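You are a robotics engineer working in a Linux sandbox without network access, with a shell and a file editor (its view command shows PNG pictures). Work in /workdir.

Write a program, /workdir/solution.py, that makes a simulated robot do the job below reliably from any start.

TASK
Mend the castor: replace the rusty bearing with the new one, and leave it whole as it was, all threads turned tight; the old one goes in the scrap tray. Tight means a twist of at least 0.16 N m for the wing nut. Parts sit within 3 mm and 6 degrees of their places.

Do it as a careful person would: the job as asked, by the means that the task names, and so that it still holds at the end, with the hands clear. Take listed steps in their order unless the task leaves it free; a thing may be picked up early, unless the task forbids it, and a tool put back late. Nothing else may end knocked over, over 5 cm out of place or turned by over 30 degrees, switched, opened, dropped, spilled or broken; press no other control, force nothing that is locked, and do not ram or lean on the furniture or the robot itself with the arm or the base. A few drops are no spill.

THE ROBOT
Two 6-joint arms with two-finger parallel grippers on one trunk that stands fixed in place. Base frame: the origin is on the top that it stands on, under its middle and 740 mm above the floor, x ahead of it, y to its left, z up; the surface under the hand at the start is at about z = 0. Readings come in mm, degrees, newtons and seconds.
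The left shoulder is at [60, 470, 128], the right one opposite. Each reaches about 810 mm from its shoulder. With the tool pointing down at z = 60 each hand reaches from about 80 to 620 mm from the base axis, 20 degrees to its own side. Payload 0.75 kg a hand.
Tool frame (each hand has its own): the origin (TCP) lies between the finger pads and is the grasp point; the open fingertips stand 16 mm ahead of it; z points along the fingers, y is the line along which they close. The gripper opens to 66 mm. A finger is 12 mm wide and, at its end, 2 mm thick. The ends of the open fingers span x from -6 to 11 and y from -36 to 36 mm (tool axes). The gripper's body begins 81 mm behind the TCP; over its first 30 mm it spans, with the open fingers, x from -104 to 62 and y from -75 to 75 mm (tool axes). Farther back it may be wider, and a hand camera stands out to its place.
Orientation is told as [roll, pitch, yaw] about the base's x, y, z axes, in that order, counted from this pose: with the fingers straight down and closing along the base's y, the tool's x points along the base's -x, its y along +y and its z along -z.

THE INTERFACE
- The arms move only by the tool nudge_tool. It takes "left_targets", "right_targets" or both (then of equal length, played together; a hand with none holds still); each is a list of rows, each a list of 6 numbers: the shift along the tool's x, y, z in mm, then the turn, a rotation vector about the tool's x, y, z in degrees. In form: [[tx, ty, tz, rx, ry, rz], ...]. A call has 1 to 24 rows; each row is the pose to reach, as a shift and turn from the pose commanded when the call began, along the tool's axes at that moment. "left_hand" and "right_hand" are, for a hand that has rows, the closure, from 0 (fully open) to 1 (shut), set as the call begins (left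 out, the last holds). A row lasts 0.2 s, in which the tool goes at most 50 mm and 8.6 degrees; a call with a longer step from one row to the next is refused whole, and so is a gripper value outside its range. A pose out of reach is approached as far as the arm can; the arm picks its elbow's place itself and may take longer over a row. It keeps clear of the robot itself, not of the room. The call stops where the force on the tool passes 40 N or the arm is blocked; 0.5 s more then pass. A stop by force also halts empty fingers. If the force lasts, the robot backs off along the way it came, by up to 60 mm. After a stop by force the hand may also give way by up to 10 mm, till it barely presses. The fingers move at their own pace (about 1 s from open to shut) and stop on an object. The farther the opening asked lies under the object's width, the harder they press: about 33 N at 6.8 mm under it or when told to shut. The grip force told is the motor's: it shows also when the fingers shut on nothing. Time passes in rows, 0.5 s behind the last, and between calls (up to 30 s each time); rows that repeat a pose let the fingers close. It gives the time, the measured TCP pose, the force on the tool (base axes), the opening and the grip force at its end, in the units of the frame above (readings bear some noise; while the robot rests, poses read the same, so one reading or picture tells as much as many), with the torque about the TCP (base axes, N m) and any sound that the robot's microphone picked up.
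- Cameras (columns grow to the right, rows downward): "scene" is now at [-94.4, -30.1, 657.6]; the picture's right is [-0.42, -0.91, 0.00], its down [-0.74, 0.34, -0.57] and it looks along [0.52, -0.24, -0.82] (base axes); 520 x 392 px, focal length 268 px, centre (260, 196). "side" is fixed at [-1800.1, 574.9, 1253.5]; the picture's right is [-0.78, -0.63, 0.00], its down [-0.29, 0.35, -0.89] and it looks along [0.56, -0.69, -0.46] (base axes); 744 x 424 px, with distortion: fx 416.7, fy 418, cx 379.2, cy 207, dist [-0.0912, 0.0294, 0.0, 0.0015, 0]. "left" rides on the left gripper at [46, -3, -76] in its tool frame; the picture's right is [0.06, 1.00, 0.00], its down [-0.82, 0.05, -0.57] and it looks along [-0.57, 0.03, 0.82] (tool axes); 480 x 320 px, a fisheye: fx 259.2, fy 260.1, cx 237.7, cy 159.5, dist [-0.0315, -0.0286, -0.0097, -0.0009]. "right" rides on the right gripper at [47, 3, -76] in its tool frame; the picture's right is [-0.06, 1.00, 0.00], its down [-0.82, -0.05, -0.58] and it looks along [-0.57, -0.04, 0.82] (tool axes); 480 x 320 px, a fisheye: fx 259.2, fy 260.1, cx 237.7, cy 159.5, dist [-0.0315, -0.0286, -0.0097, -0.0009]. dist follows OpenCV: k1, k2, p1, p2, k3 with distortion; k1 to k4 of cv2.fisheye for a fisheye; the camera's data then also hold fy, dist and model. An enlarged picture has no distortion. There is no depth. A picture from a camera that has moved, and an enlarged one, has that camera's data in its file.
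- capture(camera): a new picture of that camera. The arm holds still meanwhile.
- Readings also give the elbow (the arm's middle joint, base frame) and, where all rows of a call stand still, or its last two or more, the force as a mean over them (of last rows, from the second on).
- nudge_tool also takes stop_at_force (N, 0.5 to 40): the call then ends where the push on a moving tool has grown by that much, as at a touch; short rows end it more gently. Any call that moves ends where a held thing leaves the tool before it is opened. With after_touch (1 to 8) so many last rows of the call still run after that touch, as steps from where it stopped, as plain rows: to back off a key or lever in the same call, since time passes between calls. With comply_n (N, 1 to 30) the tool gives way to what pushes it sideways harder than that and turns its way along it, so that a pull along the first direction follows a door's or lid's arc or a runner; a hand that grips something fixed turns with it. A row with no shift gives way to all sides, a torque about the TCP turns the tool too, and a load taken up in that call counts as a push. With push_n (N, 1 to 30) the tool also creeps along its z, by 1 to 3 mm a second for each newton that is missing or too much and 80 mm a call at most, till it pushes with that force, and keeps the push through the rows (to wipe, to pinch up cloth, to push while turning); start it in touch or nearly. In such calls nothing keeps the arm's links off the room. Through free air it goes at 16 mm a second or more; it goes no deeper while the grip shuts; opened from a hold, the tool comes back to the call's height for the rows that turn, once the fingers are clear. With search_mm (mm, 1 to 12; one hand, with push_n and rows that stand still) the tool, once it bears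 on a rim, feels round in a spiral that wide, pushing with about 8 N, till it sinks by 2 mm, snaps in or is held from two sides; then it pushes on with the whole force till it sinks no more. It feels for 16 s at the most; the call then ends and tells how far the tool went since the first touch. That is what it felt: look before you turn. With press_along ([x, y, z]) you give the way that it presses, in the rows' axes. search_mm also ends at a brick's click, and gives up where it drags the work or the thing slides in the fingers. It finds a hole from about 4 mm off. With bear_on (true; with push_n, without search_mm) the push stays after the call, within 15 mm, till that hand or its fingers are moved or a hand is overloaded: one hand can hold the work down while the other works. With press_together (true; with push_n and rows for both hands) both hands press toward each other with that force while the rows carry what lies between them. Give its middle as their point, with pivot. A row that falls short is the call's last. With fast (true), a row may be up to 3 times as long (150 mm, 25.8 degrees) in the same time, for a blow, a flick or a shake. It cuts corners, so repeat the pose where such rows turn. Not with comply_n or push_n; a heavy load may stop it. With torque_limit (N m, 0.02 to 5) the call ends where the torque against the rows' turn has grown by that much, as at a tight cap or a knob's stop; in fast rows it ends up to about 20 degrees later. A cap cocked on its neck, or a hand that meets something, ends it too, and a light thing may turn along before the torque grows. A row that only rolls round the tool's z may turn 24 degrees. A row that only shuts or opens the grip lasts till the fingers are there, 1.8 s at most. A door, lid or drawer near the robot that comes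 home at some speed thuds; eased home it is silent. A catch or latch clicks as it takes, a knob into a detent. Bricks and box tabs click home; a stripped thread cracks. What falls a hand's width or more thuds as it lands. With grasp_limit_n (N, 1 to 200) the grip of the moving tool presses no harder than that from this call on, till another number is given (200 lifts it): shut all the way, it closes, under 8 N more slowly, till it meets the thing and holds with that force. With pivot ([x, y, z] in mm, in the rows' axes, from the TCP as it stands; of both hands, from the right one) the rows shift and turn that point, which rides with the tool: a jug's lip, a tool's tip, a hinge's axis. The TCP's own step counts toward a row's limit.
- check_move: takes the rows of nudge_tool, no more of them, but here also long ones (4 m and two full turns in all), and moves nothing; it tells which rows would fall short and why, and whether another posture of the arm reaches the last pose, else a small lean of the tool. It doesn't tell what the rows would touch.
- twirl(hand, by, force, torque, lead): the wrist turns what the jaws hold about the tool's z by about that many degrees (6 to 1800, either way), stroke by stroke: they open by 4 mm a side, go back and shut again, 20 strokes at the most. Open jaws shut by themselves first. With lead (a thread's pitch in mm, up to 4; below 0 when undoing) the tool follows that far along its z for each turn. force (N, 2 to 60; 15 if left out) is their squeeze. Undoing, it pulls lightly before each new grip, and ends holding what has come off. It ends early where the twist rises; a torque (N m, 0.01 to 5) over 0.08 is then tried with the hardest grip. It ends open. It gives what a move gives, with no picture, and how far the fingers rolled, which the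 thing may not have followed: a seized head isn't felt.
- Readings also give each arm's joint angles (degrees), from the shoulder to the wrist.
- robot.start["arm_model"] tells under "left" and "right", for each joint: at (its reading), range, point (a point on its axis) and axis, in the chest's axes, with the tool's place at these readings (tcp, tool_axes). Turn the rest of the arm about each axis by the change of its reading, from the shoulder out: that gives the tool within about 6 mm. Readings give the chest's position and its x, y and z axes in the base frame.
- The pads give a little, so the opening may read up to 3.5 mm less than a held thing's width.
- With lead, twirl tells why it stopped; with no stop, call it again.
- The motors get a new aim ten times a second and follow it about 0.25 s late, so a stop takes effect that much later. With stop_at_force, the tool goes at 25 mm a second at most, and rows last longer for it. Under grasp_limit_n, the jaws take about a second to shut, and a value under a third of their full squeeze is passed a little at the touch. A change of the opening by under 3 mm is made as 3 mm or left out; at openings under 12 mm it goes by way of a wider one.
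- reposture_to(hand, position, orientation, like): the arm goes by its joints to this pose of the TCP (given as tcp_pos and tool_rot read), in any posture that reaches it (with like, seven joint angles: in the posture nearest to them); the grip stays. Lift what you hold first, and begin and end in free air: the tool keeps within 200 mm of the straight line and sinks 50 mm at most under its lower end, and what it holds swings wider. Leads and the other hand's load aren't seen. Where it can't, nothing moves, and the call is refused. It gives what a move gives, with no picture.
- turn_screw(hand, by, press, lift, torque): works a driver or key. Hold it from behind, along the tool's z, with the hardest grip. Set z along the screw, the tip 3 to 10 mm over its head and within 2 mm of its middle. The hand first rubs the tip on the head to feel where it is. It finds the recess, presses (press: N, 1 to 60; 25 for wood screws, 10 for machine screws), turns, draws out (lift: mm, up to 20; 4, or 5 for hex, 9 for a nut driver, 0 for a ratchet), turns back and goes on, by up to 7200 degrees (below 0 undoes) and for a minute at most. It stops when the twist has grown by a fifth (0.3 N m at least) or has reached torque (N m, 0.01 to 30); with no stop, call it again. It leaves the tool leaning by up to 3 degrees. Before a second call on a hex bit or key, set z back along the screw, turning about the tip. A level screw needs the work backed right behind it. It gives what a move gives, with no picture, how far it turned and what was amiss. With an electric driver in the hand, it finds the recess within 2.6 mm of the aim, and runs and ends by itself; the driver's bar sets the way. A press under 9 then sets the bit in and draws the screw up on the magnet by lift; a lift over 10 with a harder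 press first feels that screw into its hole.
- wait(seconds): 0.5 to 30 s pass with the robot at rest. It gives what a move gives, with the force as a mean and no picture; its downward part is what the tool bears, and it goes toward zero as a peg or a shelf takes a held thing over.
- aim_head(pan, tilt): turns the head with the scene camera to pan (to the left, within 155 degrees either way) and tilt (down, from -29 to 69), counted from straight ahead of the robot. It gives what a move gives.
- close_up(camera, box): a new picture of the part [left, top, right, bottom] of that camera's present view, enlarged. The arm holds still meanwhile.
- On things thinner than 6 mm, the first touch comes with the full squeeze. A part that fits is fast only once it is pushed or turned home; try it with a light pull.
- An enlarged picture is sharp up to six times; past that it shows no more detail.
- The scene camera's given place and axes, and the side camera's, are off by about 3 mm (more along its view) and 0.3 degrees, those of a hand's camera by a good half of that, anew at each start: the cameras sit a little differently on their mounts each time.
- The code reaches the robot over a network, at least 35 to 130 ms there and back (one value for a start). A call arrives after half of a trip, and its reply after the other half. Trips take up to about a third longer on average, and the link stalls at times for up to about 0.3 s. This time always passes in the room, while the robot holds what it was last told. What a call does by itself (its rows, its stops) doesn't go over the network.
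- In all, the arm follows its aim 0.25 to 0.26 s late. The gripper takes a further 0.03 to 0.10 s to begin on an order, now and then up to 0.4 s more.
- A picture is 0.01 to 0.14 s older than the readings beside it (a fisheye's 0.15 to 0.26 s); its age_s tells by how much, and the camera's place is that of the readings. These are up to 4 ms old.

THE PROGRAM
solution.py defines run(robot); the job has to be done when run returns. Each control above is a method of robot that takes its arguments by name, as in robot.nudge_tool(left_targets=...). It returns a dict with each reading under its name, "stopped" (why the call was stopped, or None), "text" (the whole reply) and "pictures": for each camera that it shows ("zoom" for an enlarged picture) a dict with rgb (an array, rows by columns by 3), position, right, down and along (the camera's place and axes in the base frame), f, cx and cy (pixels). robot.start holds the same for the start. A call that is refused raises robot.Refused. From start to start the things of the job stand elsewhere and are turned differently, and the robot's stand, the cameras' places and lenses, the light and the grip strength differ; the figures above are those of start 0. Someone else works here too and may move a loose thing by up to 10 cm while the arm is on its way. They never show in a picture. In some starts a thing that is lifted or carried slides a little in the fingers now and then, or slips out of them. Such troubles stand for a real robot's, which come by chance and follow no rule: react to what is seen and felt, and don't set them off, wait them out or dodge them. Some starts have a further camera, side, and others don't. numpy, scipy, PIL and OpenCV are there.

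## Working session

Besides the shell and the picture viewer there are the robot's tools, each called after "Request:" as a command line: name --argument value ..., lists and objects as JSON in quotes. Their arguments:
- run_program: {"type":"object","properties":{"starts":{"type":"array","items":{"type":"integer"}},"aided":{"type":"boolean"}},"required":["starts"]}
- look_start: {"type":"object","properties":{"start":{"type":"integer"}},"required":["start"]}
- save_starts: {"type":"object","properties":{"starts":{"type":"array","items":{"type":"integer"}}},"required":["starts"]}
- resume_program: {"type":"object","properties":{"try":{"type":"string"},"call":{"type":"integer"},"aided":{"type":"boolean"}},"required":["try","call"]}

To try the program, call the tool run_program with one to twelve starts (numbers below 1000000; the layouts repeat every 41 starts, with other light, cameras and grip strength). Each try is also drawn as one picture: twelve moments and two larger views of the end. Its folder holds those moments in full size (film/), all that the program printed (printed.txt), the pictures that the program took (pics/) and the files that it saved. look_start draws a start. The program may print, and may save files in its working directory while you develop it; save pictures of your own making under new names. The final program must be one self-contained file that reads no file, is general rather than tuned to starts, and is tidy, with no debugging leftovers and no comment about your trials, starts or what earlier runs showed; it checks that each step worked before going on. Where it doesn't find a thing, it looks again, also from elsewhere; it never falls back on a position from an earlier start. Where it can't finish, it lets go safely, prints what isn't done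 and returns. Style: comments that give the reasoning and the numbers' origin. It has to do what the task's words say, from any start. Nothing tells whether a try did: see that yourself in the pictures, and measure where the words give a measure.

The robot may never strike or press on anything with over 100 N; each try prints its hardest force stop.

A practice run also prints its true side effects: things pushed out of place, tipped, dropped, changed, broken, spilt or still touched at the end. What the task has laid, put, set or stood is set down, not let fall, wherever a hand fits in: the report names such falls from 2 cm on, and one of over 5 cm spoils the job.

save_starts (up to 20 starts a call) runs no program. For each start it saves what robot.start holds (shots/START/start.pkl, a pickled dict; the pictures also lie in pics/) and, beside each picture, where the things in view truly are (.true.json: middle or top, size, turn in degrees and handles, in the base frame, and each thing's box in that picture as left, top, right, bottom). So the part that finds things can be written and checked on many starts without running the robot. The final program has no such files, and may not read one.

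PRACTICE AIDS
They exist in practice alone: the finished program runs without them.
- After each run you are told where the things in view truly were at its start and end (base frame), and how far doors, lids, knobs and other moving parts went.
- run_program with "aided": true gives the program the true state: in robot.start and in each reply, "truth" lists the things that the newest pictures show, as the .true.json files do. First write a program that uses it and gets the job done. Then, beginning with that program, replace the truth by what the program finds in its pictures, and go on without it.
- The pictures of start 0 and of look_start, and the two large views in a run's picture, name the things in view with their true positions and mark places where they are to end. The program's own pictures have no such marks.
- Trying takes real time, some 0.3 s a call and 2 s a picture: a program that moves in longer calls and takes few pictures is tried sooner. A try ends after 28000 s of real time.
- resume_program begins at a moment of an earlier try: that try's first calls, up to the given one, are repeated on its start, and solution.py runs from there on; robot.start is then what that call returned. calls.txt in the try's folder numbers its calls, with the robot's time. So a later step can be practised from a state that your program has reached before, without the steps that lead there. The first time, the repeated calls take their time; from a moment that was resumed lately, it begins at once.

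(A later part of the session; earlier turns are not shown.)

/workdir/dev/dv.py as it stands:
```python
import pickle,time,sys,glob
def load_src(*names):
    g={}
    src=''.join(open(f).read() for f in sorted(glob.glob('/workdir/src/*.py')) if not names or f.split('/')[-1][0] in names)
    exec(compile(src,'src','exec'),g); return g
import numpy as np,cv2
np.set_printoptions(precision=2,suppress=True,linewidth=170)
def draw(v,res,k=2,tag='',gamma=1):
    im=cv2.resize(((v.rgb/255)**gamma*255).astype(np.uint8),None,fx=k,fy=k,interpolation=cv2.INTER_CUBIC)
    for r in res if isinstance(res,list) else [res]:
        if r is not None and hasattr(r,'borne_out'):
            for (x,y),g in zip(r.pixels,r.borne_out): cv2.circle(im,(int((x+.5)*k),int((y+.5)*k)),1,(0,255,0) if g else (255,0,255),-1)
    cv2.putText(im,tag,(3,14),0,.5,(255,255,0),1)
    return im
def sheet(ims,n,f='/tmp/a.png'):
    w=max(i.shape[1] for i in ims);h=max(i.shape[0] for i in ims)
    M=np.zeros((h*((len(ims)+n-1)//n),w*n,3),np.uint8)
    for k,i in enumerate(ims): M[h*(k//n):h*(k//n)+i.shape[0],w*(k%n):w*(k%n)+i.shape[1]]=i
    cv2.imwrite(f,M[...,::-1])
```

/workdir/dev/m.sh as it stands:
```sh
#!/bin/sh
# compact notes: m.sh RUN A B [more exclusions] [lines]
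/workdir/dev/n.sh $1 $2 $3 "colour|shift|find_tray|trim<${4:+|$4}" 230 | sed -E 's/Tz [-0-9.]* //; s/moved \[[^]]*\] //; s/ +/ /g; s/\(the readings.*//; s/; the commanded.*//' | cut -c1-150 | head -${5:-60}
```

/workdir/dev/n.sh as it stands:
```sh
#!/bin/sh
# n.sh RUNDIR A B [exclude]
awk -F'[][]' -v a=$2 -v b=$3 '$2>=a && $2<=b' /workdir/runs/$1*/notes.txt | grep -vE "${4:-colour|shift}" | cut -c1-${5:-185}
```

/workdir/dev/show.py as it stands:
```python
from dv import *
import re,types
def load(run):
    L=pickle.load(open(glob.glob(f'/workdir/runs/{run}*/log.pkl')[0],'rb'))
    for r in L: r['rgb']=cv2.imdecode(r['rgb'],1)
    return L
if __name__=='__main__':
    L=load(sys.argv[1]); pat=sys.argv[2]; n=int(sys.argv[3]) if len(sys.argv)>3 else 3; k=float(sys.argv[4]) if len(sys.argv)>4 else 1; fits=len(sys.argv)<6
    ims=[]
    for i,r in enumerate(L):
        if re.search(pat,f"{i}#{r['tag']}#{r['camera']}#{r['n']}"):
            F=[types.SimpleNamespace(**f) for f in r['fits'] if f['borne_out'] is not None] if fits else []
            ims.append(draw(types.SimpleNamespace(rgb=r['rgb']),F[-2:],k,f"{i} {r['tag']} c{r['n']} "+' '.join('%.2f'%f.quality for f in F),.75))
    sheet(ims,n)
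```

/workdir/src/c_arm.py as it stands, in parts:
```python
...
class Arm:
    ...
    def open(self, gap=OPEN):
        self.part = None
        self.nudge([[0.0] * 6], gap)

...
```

```bash
cd /workdir; grep -E "^\[(987|985)\].*colour" runs/068_start126/notes.txt | head; grep -h "colour" runs/06[0128]*/notes.txt | awk '{ $1=""; print }' | sed -E 's/colour //' | awk '{cam=($1=="scene")?"scene":"hand"; name=$2" "$3; key=cam" "name" "$4; n[key]++; s=$NF; if(!(key in mn)||s<mn[key])mn[key]=s} END{for(k in n)print k,n[k],mn[k]}' | sort; cd dev; python show.py 068_start126 '^(188|189|193)#' 3 1.0
```

```text
[985]   colour scene wing nut True 0.13 0.12 4.38 share 0.67
[987]   colour left wing nut False 0.01 0.05 4.30 share 0.28
[987]   colour left wing nut False 0.01 0.05 4.30 share 0.28
hand dust cover False 1 0.06
hand dust cover True 67 0.78
hand new bearing True 91 0.56
hand red bumper True 57 0.81
hand rusty bearing True 73 0.86
hand steel sleeve False 1 0.00
hand steel sleeve True 79 0.67
hand thick washer True 60 0.97
hand top race True 79 0.89
hand wing nut False 19 0.25
hand wing nut True 720 0.53
scene dust cover True 4 0.61
scene new bearing True 25 0.92
scene red bumper True 4 1.00
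scene rusty bearing True 15 0.94
scene steel sleeve True 17 0.50
scene thick washer True 2 1.00
scene top race True 4 0.78
scene wing nut True 23 0.56
```

View /tmp/a.png

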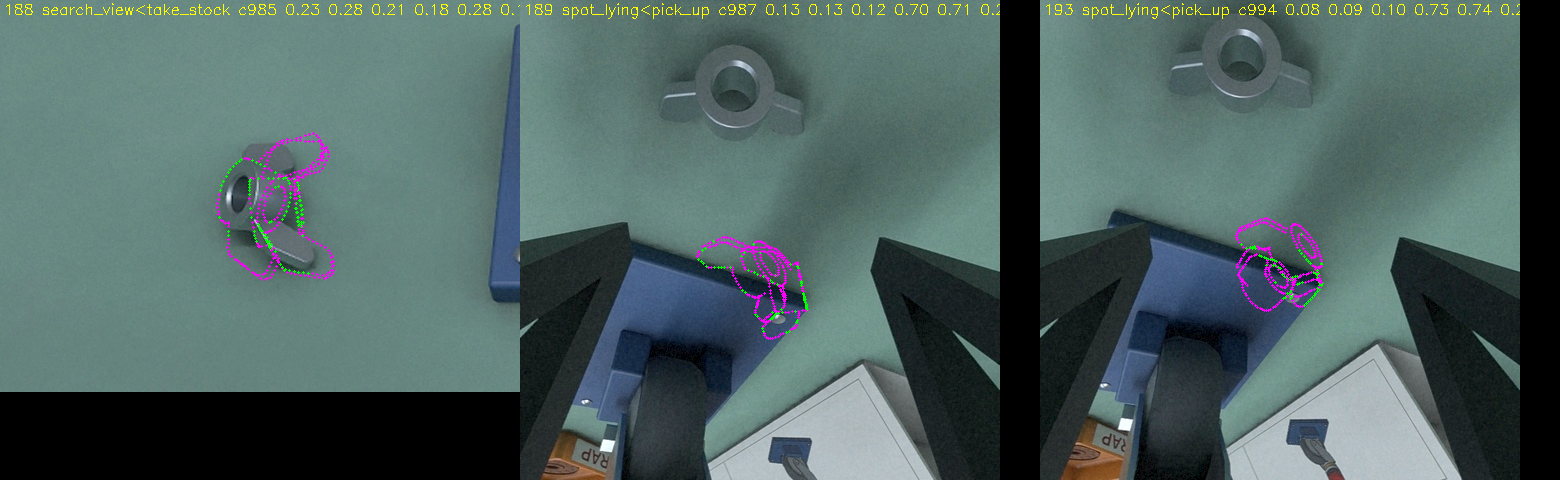

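```bash
cd /workdir; grep -E "STEP|MISHAP|DROP" runs/068_start123/notes.txt | cut -c1-130 | awk -F'[][]' '($2>=225 && $2<=300) || ($2>=375 && $2<=440)'; cd dev; python - <<'E'
from show import *
L=load('068_start123')
print([(i,r['tag'][:14],r['n']) for i,r in enumerate(L) if 230<=r['n']<=250 or 280<=r['n']<=292 or 386<=r['n']<=412])
E
```

```text
[237] == STEP steel sleeve held -> aside t 363 cpu 30
[244] !! MISHAP the place to set it down has changed check_ground<set_down<advance<persist
[244] == STEP steel sleeve held -> aside t 375 cpu 31
[250] !! MISHAP the place to set it down has changed check_ground<set_down<advance<persist
[250] == STEP steel sleeve held -> aside t 386 cpu 31
[256] !! MISHAP the place to set it down has changed check_ground<set_down<advance<persist
[256] == STEP steel sleeve held -> aside t 397 cpu 32
[262] !! MISHAP the place to set it down has changed check_ground<set_down<advance<persist
[262] == STEP steel sleeve held -> aside t 408 cpu 32
[268] !! MISHAP the place to set it down has changed check_ground<set_down<advance<persist
[268] == STEP steel sleeve held -> aside t 419 cpu 33
[274] !! MISHAP the place to set it down has changed check_ground<set_down<advance<persist
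[274] == STEP steel sleeve held -> aside t 430 cpu 33
[282] == STEP dust cover stem -> aside t 444 cpu 34
[286] !! MISHAP the dust cover isn't on the stem gauge<grip_on_stem<advance<persist
[288] == STEP dust cover lost -> aside t 454 cpu 35
[289] !! MISHAP the dust cover isn't on the stem gauge<find_again<advance<persist
[290] == STEP dust cover lost -> aside t 460 cpu 36
[294] == STEP top race stem -> aside t 461 cpu 38
[379] == STEP new bearing held -> on the castor t 598 cpu 43
[381] DROP new bearing [268.9 -78.6 250.3]
[382] !! MISHAP dropped [298. -26. 243.] swing<travel<go_over_stem<put_on
[385] == STEP new bearing lost -> on the castor t 608 cpu 43
[387] !! MISHAP the new bearing isn't on the stem gauge<find_again<advance<persist
[388] == STEP new bearing lost -> on the castor t 615 cpu 45
[392] == STEP new bearing lying -> on the castor t 616 cpu 46
[406] !! MISHAP the fingers are 0 mm apart on the new bearing take<pick_up<advance<persist
[407] == STEP new bearing lying -> on the castor t 636 cpu 46
[407] !! MISHAP no hand can get at the new bearing pick_up<advance<persist<work
[407] == STEP new bearing lost -> on the castor t 636 cpu 46
[413] == STEP new bearing lying -> on the castor t 644 cpu 48
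[427] !! MISHAP the fingers are 0 mm apart on the new bearing take<pick_up<advance<persist
[428] == STEP new bearing lying -> on the castor t 664 cpu 48
[428] !! MISHAP no hand can get at the new bearing pick_up<advance<persist<work
[428] == STEP new bearing lost -> on the castor t 664 cpu 48
[434] == STEP new bearing lying -> on the castor t 672 cpu 50
[(42, 'shed<draw_off', 236), (43, 'check_ground<s', 240), (44, 'head_views<tak', 243), (45, 'find_tray<take', 244), (46, 'check_ground<s', 246), (47, 'head_views<tak', 249), (48, 'find_tray<take', 250), (62, 'spot_lying<set', 282), (63, 'gauge<grip_on_', 286), (64, 'gauge<find_aga', 289), (65, 'head_views<tak', 292), (85, 'gauge<find_aga', 387), (86, 'head_views<tak', 390), (87, 'find_tray<take', 391), (88, 'search_view<ta', 392), (89, 'spot_lying<pic', 395), (90, 'pick_up<advanc', 398), (91, 'head_views<tak', 411), (92, 'find_tray<take', 412)]
```

```bash
cd /workdir; dev/m.sh 068_start123 392 407 "" 40; cd dev; python show.py 068_start123 '^(42|43|44|88|89|90)#' 3 1.0
```

```text
[392] fit 88 identify<search_view new bearing q 0.88 p [ 139.8 -353.4 22.8] tilt 90.1 TRUE [144.0, -358.0, 26.0] -7.00 32.00 90
[392] fit 88 identify<search_view new bearing q 0.88 p [ 139.8 -353.4 22.8] tilt 90.1 TRUE [144.0, -358.0, 26.0] -7.00 32.00 90
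[392] fit 88 identify<search_view new bearing q 0.88 p [ 139.7 -353.4 22.9] tilt 90.1 TRUE [144.0, -358.0, 26.0] -7.00 32.00 90
[392] fit 88 identify<search_view new bearing q 0.89 p [ 144.5 -361. 22.9] tilt 89.9 TRUE [144.0, -358.0, 26.0] -7.00 32.00 90
[392] fit 88 identify<search_view new bearing q 0.89 p [ 144.5 -361. 22.9] tilt 89.9 TRUE [144.0, -358.0, 26.0] -7.00 32.00 90
[392] fit 88 identify<search_view new bearing q 0.89 p [ 144.5 -361. 22.8] tilt 89.9 TRUE [144.0, -358.0, 26.0] -7.00 32.00 90
[392] fit 88 identify<search_view new bearing q 0.90 p [ 144.7 -361.3 22.3] tilt 89.9 TRUE [144.0, -358.0, 26.0] -7.00 32.00 90
[392] == STEP new bearing lying -> on the castor t 616 cpu 46
[393] r swing<travel 21 tip [ 157.6 -339.7 113.1] F [0. 0. 3.] gap 66.00 j7 -20 
[394] r swing<travel 11 tip [ 143.4 -355.1 86.7] F [0. 1. 3.] gap 66.00 j7 -26 
[395] fit 89 spot_lying<pick_up new bearing q 0.91 p [ 145.1 -356.8 29. ] tilt 89.8 TRUE [144.0, -358.0, 26.0] -7.00 32.00 90
[396] r line<reach 5 tip [ 141.5 -357.5 83.7] F [-1. 1. 2.] gap 66.00 j7 -26 
[397] r line<reach 5 tip [ 141.4 -357.5 83.6] F [1. 2. 4.] gap 66.00 j7 -26 
[398] fit 90 pick_up<advance new bearing q 0.92 p [ 143.3 -359.3 26.2] tilt 90.1 TRUE [144.0, -358.0, 26.0] -7.00 32.00 90
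[399] r open<pick_up 1 tip [ 141.8 -357.5 82.9] F [1. 3. 2.] gap 59.00 j7 -26 
[400] r line<reach 4 tip [ 142.4 -357.6 80.2] F [-0. 0. 4.] gap 59.00 j7 -26 
[401] r line<reach 4 tip [ 142.4 -357.7 80.2] F [0. 1. 4.] gap 59.00 j7 -26 
[402] r line<reach 4 tip [ 142.3 -357.8 80.2] F [0. 0. 3.] gap 59.00 j7 -26 
[403] r line<reach 6 tip [ 142.3 -357.9 80.1] F [2. 0. 3.] gap 59.00 j7 -26 
[404] r line<reach 6 tip [ 142.3 -358. 80.1] F [0. 1. 4.] gap 59.00 j7 -26 
[405] r line<reach 6 tip [ 142.3 -358.1 80.1] F [0. 0. 3.] gap 59.00 j7 -26 
[406] r take<pick_up 1 tip [ 142.2 -357.8 79.2] F [1. 4. 0.] gap 0.00 j7 -26 
[406] !! MISHAP the fingers are 0 mm apart on the new bearing take<pick_up<advance<persist
[407] r open<withdraw 1 tip [ 143. -357.4 79.3] F [0. 0. 0.] gap 66.00 j7 -26 
[407] == STEP new bearing lying -> on the castor t 636 cpu 46
[407] !! MISHAP no hand can get at the new bearing pick_up<advance<persist<work
[407] == STEP new bearing lost -> on the castor t 636 cpu 46
```

View /tmp/a.png

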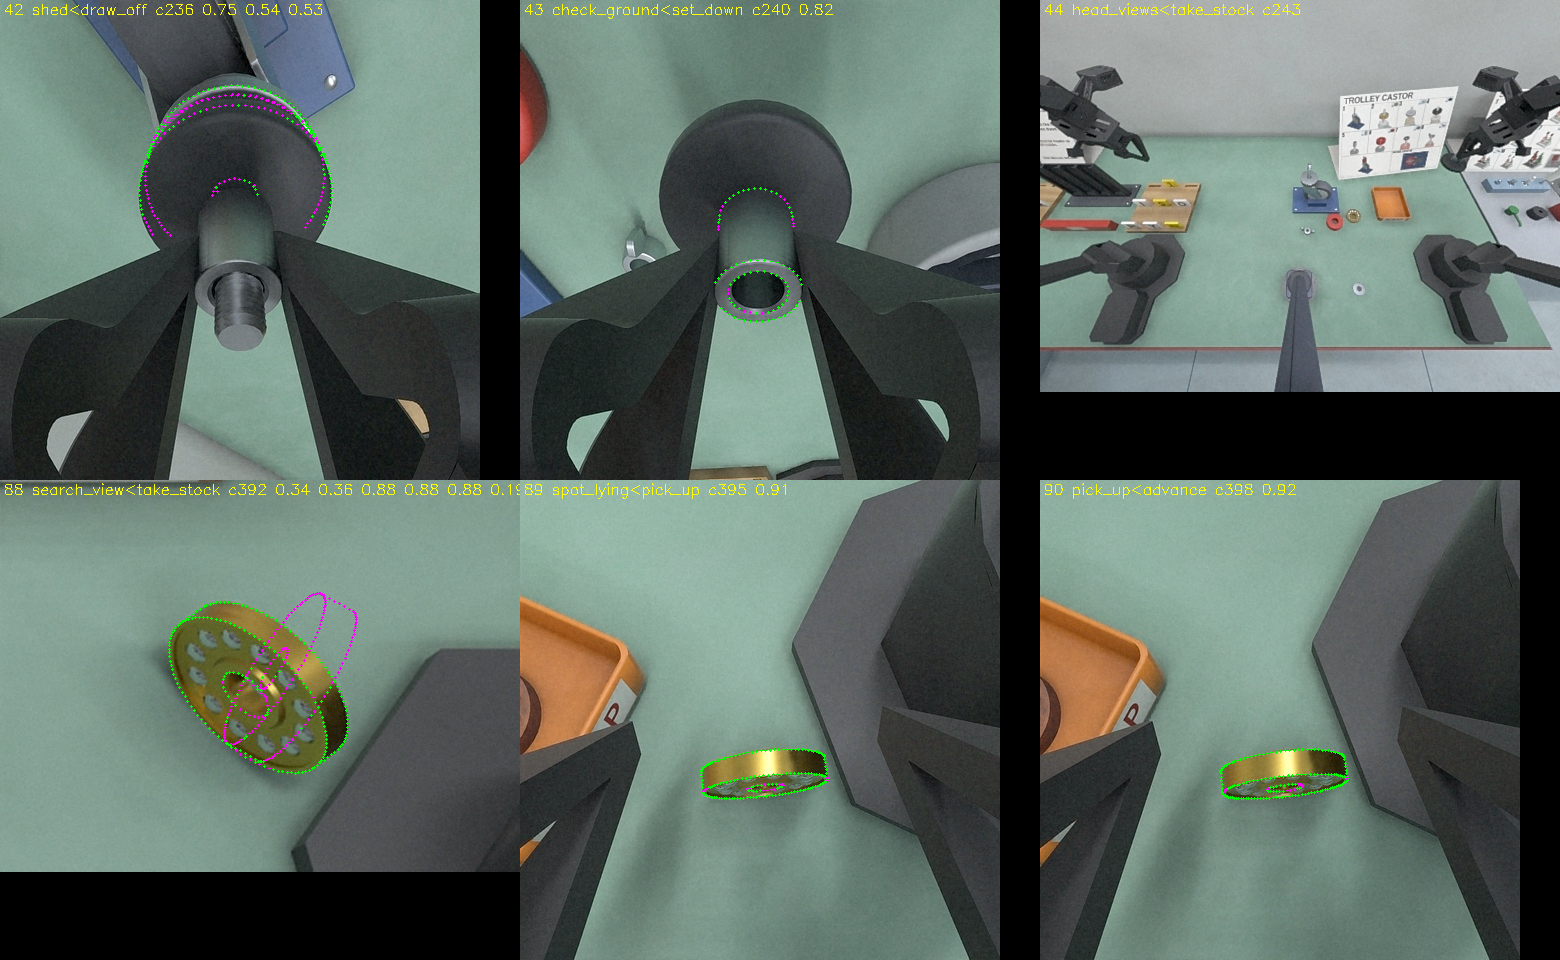

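```bash
cd /workdir; cat > /tmp/q.py <<'E'
import re,glob,collections,numpy as np
Q=collections.defaultdict(list)
for f in sorted(glob.glob('runs/06[0128]*/notes.txt')+glob.glob('runs/05*/notes.txt')):
    for l in open(f):
        m=re.match(r'\[(\d+)\]\s+fit (\d+) shed<(\w+) (.*?) q ([\d.]+).* p \[(.*?)\].*TRUE \[(.*?)\]',l)
        if m: Q[(f[5:17],m[2],m[4])].append((float(m[5]),round(float(m[6].split()[2])),float(m[7].split(',')[2])))
S=collections.defaultdict(list)
for k,v in Q.items():
    if len(v)==2:
        if v[0][0]<0.75 or v[1][0]>0.6: print(k,v)
        else: S[k[2]].append((v[0][0],v[1][0]))
for k,v in S.items(): print(k,len(v),np.min(v,0),np.max(v,0))
E
python /tmp/q.py | cut -c1-120 | head -60
```

```text
('060_start10/', '37', 'dust cover') [(0.55, 146, 162.0), (0.87, 156, 162.0)]
('060_start10/', '43', 'top race') [(0.91, 137, 141.0), (0.78, 150, 141.0)]
('060_start11/', '36', 'dust cover') [(0.97, 145, 151.0), (0.67, 155, 151.0)]
('060_start31/', '27', 'steel sleeve') [(0.63, 158, 172.0), (0.81, 174, 172.0)]
('060_start31/', '43', 'top race') [(0.89, 138, 141.0), (0.81, 147, 141.0)]
('060_start4/n', '33', 'dust cover') [(0.97, 146, 151.0), (0.82, 154, 151.0)]
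('060_start4/n', '39', 'dust cover') [(0.53, 147, 162.0), (0.95, 156, 162.0)]
('060_start4/n', '46', 'top race') [(0.89, 138, 141.0), (0.82, 150, 141.0)]
('062_start109', '35', 'dust cover') [(0.55, 147, 161.0), (0.9, 155, 161.0)]
('062_start109', '41', 'top race') [(0.87, 137, 141.0), (0.81, 149, 141.0)]
('062_start109', '96', 'dust cover') [(0.61, 147, 162.0), (0.86, 157, 162.0)]
('062_start109', '97', 'dust cover') [(0.6, 146, 165.0), (0.83, 160, 165.0)]
('062_start109', '98', 'dust cover') [(0.54, 146, 173.0), (0.81, 169, 173.0)]
('062_start109', '99', 'dust cover') [(0.58, 146, 174.0), (0.78, 170, 174.0)]
('062_start109', '101', 'dust cover') [(0.52, 145, 179.0), (0.63, 177, 179.0)]
('062_start119', '39', 'dust cover') [(0.53, 147, 164.0), (0.72, 158, 164.0)]
('062_start119', '45', 'top race') [(0.88, 138, 141.0), (0.81, 150, 141.0)]
('062_start122', '40', 'top race') [(0.82, 137, 141.0), (0.69, 150, 141.0)]
('062_start84/', '30', 'dust cover') [(0.99, 145, 151.0), (0.62, 159, 151.0)]
('062_start84/', '41', 'top race') [(0.92, 138, 141.0), (0.92, 148, 141.0)]
('062_start85/', '40', 'top race') [(0.93, 139, 141.0), (0.88, 152, 141.0)]
('062_start88/', '39', 'top race') [(0.89, 137, 141.0), (0.65, 150, 141.0)]
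('062_start90/', '25', 'steel sleeve') [(0.65, 157, 172.0), (0.67, 172, 172.0)]
('062_start90/', '26', 'steel sleeve') [(0.84, 157, 172.0), (0.79, 174, 172.0)]
('062_start90/', '41', 'top race') [(0.85, 137, 141.0), (0.74, 149, 141.0)]
('062_start91/', '27', 'steel sleeve') [(0.74, 158, 172.0), (0.92, 175, 172.0)]
('062_start91/', '42', 'top race') [(0.87, 137, 141.0), (0.78, 151, 141.0)]
('062_start99/', '48', 'top race') [(0.93, 138, 141.0), (0.8, 150, 141.0)]
('068_start123', '36', 'dust cover') [(0.9, 146, 151.0), (0.61, 159, 151.0)]
('068_start123', '42', 'dust cover') [(0.54, 145, 164.0), (0.53, 157, 164.0)]
('068_start125', '40', 'top race') [(0.86, 137, 141.0), (0.79, 150, 141.0)]
('068_start126', '42', 'top race') [(0.91, 137, 141.0), (0.71, 149, 141.0)]
('068_start126', '160', 'dust cover') [(0.81, 143, 151.0), (0.79, 177, 151.0)]
('068_start129', '41', 'top race') [(0.83, 137, 141.0), (0.81, 150, 141.0)]
dust cover 12 [0.89 0.51] [1.  0.6]
top race 1 [0.88 0.56] [0.88 0.56]
```

```bash
cd /workdir; dev/m.sh 068_start129 437 452 "" 30; cd dev; python - <<'E'
from show import *
L=load('068_start129')
print([(i,r['tag'][:14],r['n']) for i,r in enumerate(L) if 430<=r['n']<=452])
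E
```

```text
[437] fit 77 identify<search_view top race q 0.68 p [294.8 157.7 -2.5] tilt 1.7 TRUE [476.0, 352.0, 4.0] 0.00 -50.00 0
[437] fit 77 identify<search_view top race q 0.71 p [295.2 157.9 -3.3] tilt 1.9 TRUE [476.0, 352.0, 4.0] 0.00 -50.00 0
[437] == STEP top race lying -> on the castor t 698 cpu 30
[438] l swing<travel 18 tip [295.2 159.2 64.8] F [ 1. -1. 3.] gap 65.60 j7 69 
[439] fit 78 spot_lying<pick_up top race q 0.93 p [285.9 155.8 3.1] tilt 1.6 TRUE [476.0, 352.0, 4.0] 0.00 -50.00 0
[440] l line<reach 7 tip [294.1 156.5 17.3] F [ 1. -1. 5.] gap 65.60 j7 78 
[441] fit 79 pick_up<advance top race q 0.77 p [291.1 156.2 -0.4] tilt 0.2 TRUE [476.0, 352.0, 4.0] 0.00 -50.00 0
[442] l open<pick_up 1 tip [296. 157.6 17.4] F [1. 0. 3.] gap 65.60 j7 78 
[444] l line<reach 3 tip [292.1 157.3 10.1] F [-9. 12. 23.] gap 64.20 j7 82 
[445] STOP stopped in row 3 (left hand): the force on the tool passed its limit at 41 N 
[446] l line<withdraw 6 tip [290.8 159.2 57.4] F [ 0. 1. -6.] gap 65.60 j7 70 
[446] == STEP top race lying -> on the castor t 713 cpu 30
[447] l swing<travel 5 tip [294.8 154.8 64.5] F [ 4. -8. -1.] gap 65.60 j7 83 
[448] fit 80 spot_lying<pick_up top race q 0.91 p [290.9 156.2 -0.3] tilt 0.4 TRUE [476.0, 352.0, 4.0] 0.00 -50.00 0
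[449] l line<reach 7 tip [293.8 156.3 16. ] F [ 0. -1. 4.] gap 65.60 j7 100 
[450] fit 81 pick_up<advance top race q 0.67 p [289.5 157.1 -2.3] tilt 0.6 TRUE [476.0, 352.0, 4.0] 0.00 -50.00 0
[451] l open<pick_up 1 tip [297.4 156.9 17.7] F [ 2. -1. 3.] gap 65.60 j7 100 
[(75, 'head_views<tak', 435), (76, 'find_tray<take', 436), (77, 'search_view<ta', 437), (78, 'spot_lying<pic', 439), (79, 'pick_up<advanc', 441), (80, 'spot_lying<pic', 448), (81, 'pick_up<advanc', 450)]
```

```bash
cd /workdir; grep -E "DROP|MISHAP" runs/068_start129/notes.txt | cut -c1-120 | head -14;  cd dev; python show.py 068_start129 '^(75|77|78|79|80|81)#' 3 1.0
```

```text
[312] DROP rusty bearing [242.   47.4 204.4]
[313] !! MISHAP dropped [222.  14. 154.] swing<travel<set_down<advance
[357] DROP new bearing [240.   80.7 119.2]
[358] !! MISHAP dropped [283. 127. 229.] swing<travel<go_over_stem<put_on
[431] DROP top race [313.7 156.6 231.1]
[432] !! MISHAP dropped [289. 143. 259.] swing<travel<go_over_stem<put_on
[445] !! MISHAP stopped in row 3 (left hand): the force on the tool passed its limit at 41 N (the readings are from afte
[454] !! MISHAP stopped in row 3 (left hand): the force on the tool passed its limit at 40 N (the readings are from afte
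[467] !! MISHAP stopped in row 3 (left hand): the force on the tool passed its limit at 46 N (the readings are from afte
[478] !! MISHAP stopped in row 3 (left hand): the force on the tool passed its limit at 46 N (the readings are from afte
[488] !! MISHAP stopped in row 3 (left hand): the force on the tool passed its limit at 40 N (the readings are from afte
[498] !! MISHAP stopped in row 3 (left hand): the force on the tool passed its limit at 40 N (the readings are from afte
[508] !! MISHAP stopped in row 3 (left hand): the force on the tool passed its limit at 41 N (the readings are from afte
[519] !! MISHAP stopped in row 3 (left hand): the force on the tool passed its limit at 40 N (the readings are from afte
```

View /tmp/a.png

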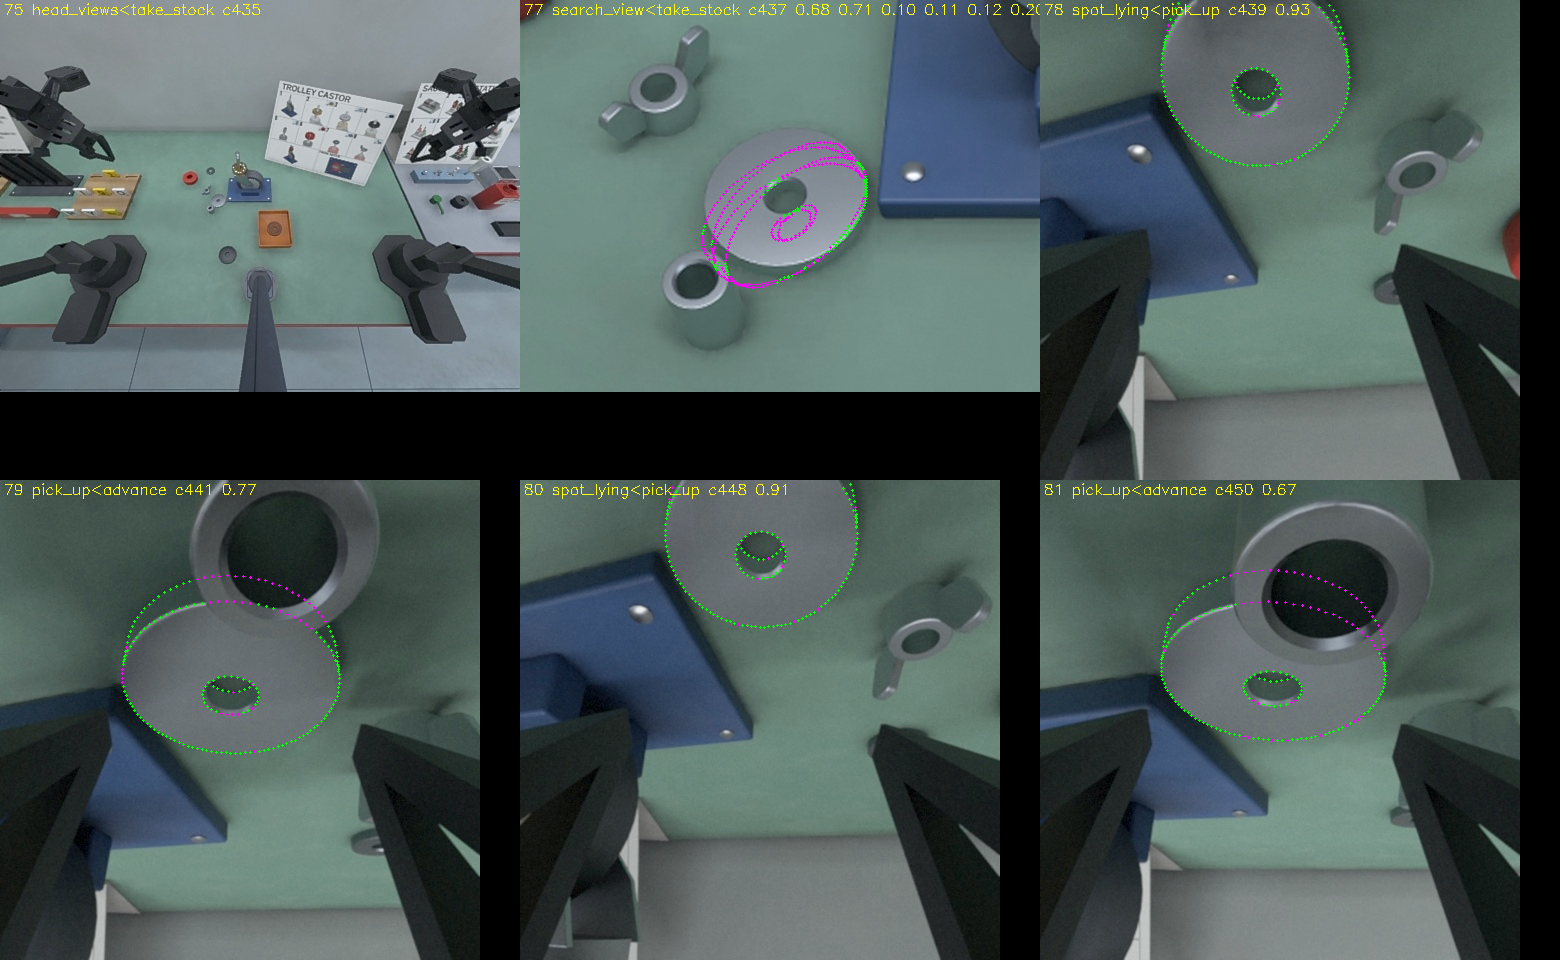

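```bash
cd /workdir; grep -E "STEP|MISHAP|DROP" runs/068_start126/notes.txt | cut -c1-120 | awk -F'[][]' '($2>=660 && $2<=730)'; dev/m.sh 068_start126 690 708 "fit" 30; dev/m.sh 068_start126 808 815 "" 22
```

```text
[671] == STEP steel sleeve held -> on the castor t 1091 cpu 60
[687] == STEP steel sleeve lying -> on the castor t 1123 cpu 63
[700] !! MISHAP stopped in row 3 (left hand): the force on the tool passed its limit at 45 N (the readings are from afte
[701] == STEP steel sleeve lying -> on the castor t 1151 cpu 64
[705] !! MISHAP stopped in row 4 (left hand): the force on the tool passed its limit at 49 N (the readings are from afte
[706] == STEP steel sleeve lying -> on the castor t 1158 cpu 65
[708] !! MISHAP the steel sleeve has moved spot_lying<pick_up<advance<persist
[708] == STEP steel sleeve lying -> on the castor t 1159 cpu 66
[723] == STEP steel sleeve held -> on the castor t 1191 cpu 68
[690] l swing<travel 11 tip [215.2 42.9 134.2] F [1. 2. 1.] gap 65.60 j7 -100 
[691] l swing<travel 9 tip [214.8 43.9 65.5] F [ 1. -2. 5.] gap 65.60 j7 -81 
[693] l line<reach 6 tip [213.7 44.8 26.5] F [ 0. -0. 4.] gap 65.60 j7 -53 
[696] l line<reach 3 tip [213.2 43.3 30.4] F [-2. 3. -6.] gap 65.60 j7 -53 
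[699] l line<reach 4 tip [212.7 38.5 19.5] F [-1. 9. 26.] gap 65.60 j7 -50 
[700] STOP stopped in row 3 (left hand): the force on the tool passed its limit at 45 N 
[700] !! MISHAP stopped in row 3 (left hand): the force on the tool passed its limit at 45 N 
[700] l line<reach 3 tip [213.1 39.2 19. ] F [-0. 1. -1.] gap 65.60 j7 -50 
[701] l line<withdraw 5 tip [213.5 42.5 57.4] F [ 0. 2. -6.] gap 65.60 j7 -62 
[701] == STEP steel sleeve lying -> on the castor t 1151 cpu 64
[702] l swing<travel 5 tip [211.3 40.2 70.7] F [ 2. 3. -6.] gap 65.60 j7 -63 
[704] l line<reach 7 tip [209.1 34.2 43. ] F [-1. 5. 23.] gap 65.60 j7 -43 
[705] STOP stopped in row 4 (left hand): the force on the tool passed its limit at 49 N 
[705] !! MISHAP stopped in row 4 (left hand): the force on the tool passed its limit at 49 N 
[705] l line<reach 4 tip [209.1 34.7 43.5] F [ 1. -1. -2.] gap 65.60 j7 -42 
[706] l line<withdraw 4 tip [208. 34.5 58.5] F [ 0. -1. -6.] gap 65.60 j7 -46 
[706] == STEP steel sleeve lying -> on the castor t 1158 cpu 65
[707] l swing<travel 5 tip [214.9 42.4 68.6] F [-0. -8. -6.] gap 65.60 j7 -50 
[708] !! MISHAP the steel sleeve has moved spot_lying<pick_up<advance<persist
[708] == STEP steel sleeve lying -> on the castor t 1159 cpu 66
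[809] fit 150 check_load<sight red bumper q 0.78 p [351.9 69.2 192.6] tilt 1.1 TRUE [346.0, 75.0, 209.0] 194.00 -171.00 175
[809] fit 150 sight<check_grip Turned q 0.63 p [352.4 69. 0. ] tilt 0.6
[809] fit 150 sight<check_grip Turned q 0.56 p [355.8 67. 0. ] tilt 1.1
[809] fit 150 sight<check_grip Turned q 0.58 p [356.5 66.7 0. ] tilt 1.3
[809] fit 150 sight<check_grip Turned q 0.70 p [358.4 63.8 0.1] tilt 2.3
[809] fit 150 sight<check_grip Turned q 0.71 p [358.4 62.9 0.1] tilt 2.6
[810] l line<thread_on 6 tip [350.9 70.4 190.5] F [ 10. -16. 5.] gap 57.40 j7 4 
[811] STOP stopped in row 2 (left hand): it sank and bears again, or is held from two sides
[811] l press<thread_on 2 tip [351.6 69.2 179.6] F [-0. -0. -1.] gap 57.10 j7 5 6
[812] STOP stopped in row 1 (left hand): the force on the tool changed by as much as was asked
[812] l relax<thread_on 1 tip [352. 69.1 179.4] F [-1. 1. -1.] gap 57.10 j7 5 
[813] fit 151 check_load<sight red bumper q 0.77 p [355.2 65.2 174.7] tilt 7.6 TRUE [349.0, 72.0, 191.0] 170.00 -168.00 165
[813] fit 151 sight<check_grip Turned q 0.45 p [352.7 67.8 0. ] tilt 0.4
[813] fit 151 sight<check_grip Turned q 0.51 p [350. 67.7 0.1] tilt 1.1
[813] fit 151 sight<check_grip Turned q 0.54 p [350. 66.3 -0.5] tilt 0.8
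[813] !! MISHAP the castor doesn't look as it should sight<check_grip<thread_on<put_on
[814] l line<draw_off 4 tip [350.3 69.8 191.1] F [-1. 1. -6.] gap 57.10 j7 4 
[815] fit 152 check_load<shed red bumper q 0.82 p [353.9 65.5 186.7] tilt 7.2 TRUE [349.0, 72.0, 191.0] 170.00 -168.00 165
[815] fit 152 shed<draw_off dust cover q 0.73 p [352.1 68.4 144.1] tilt 0.0 TRUE [350.0, 70.0, 151.0] 145.00 -82.00 0
```

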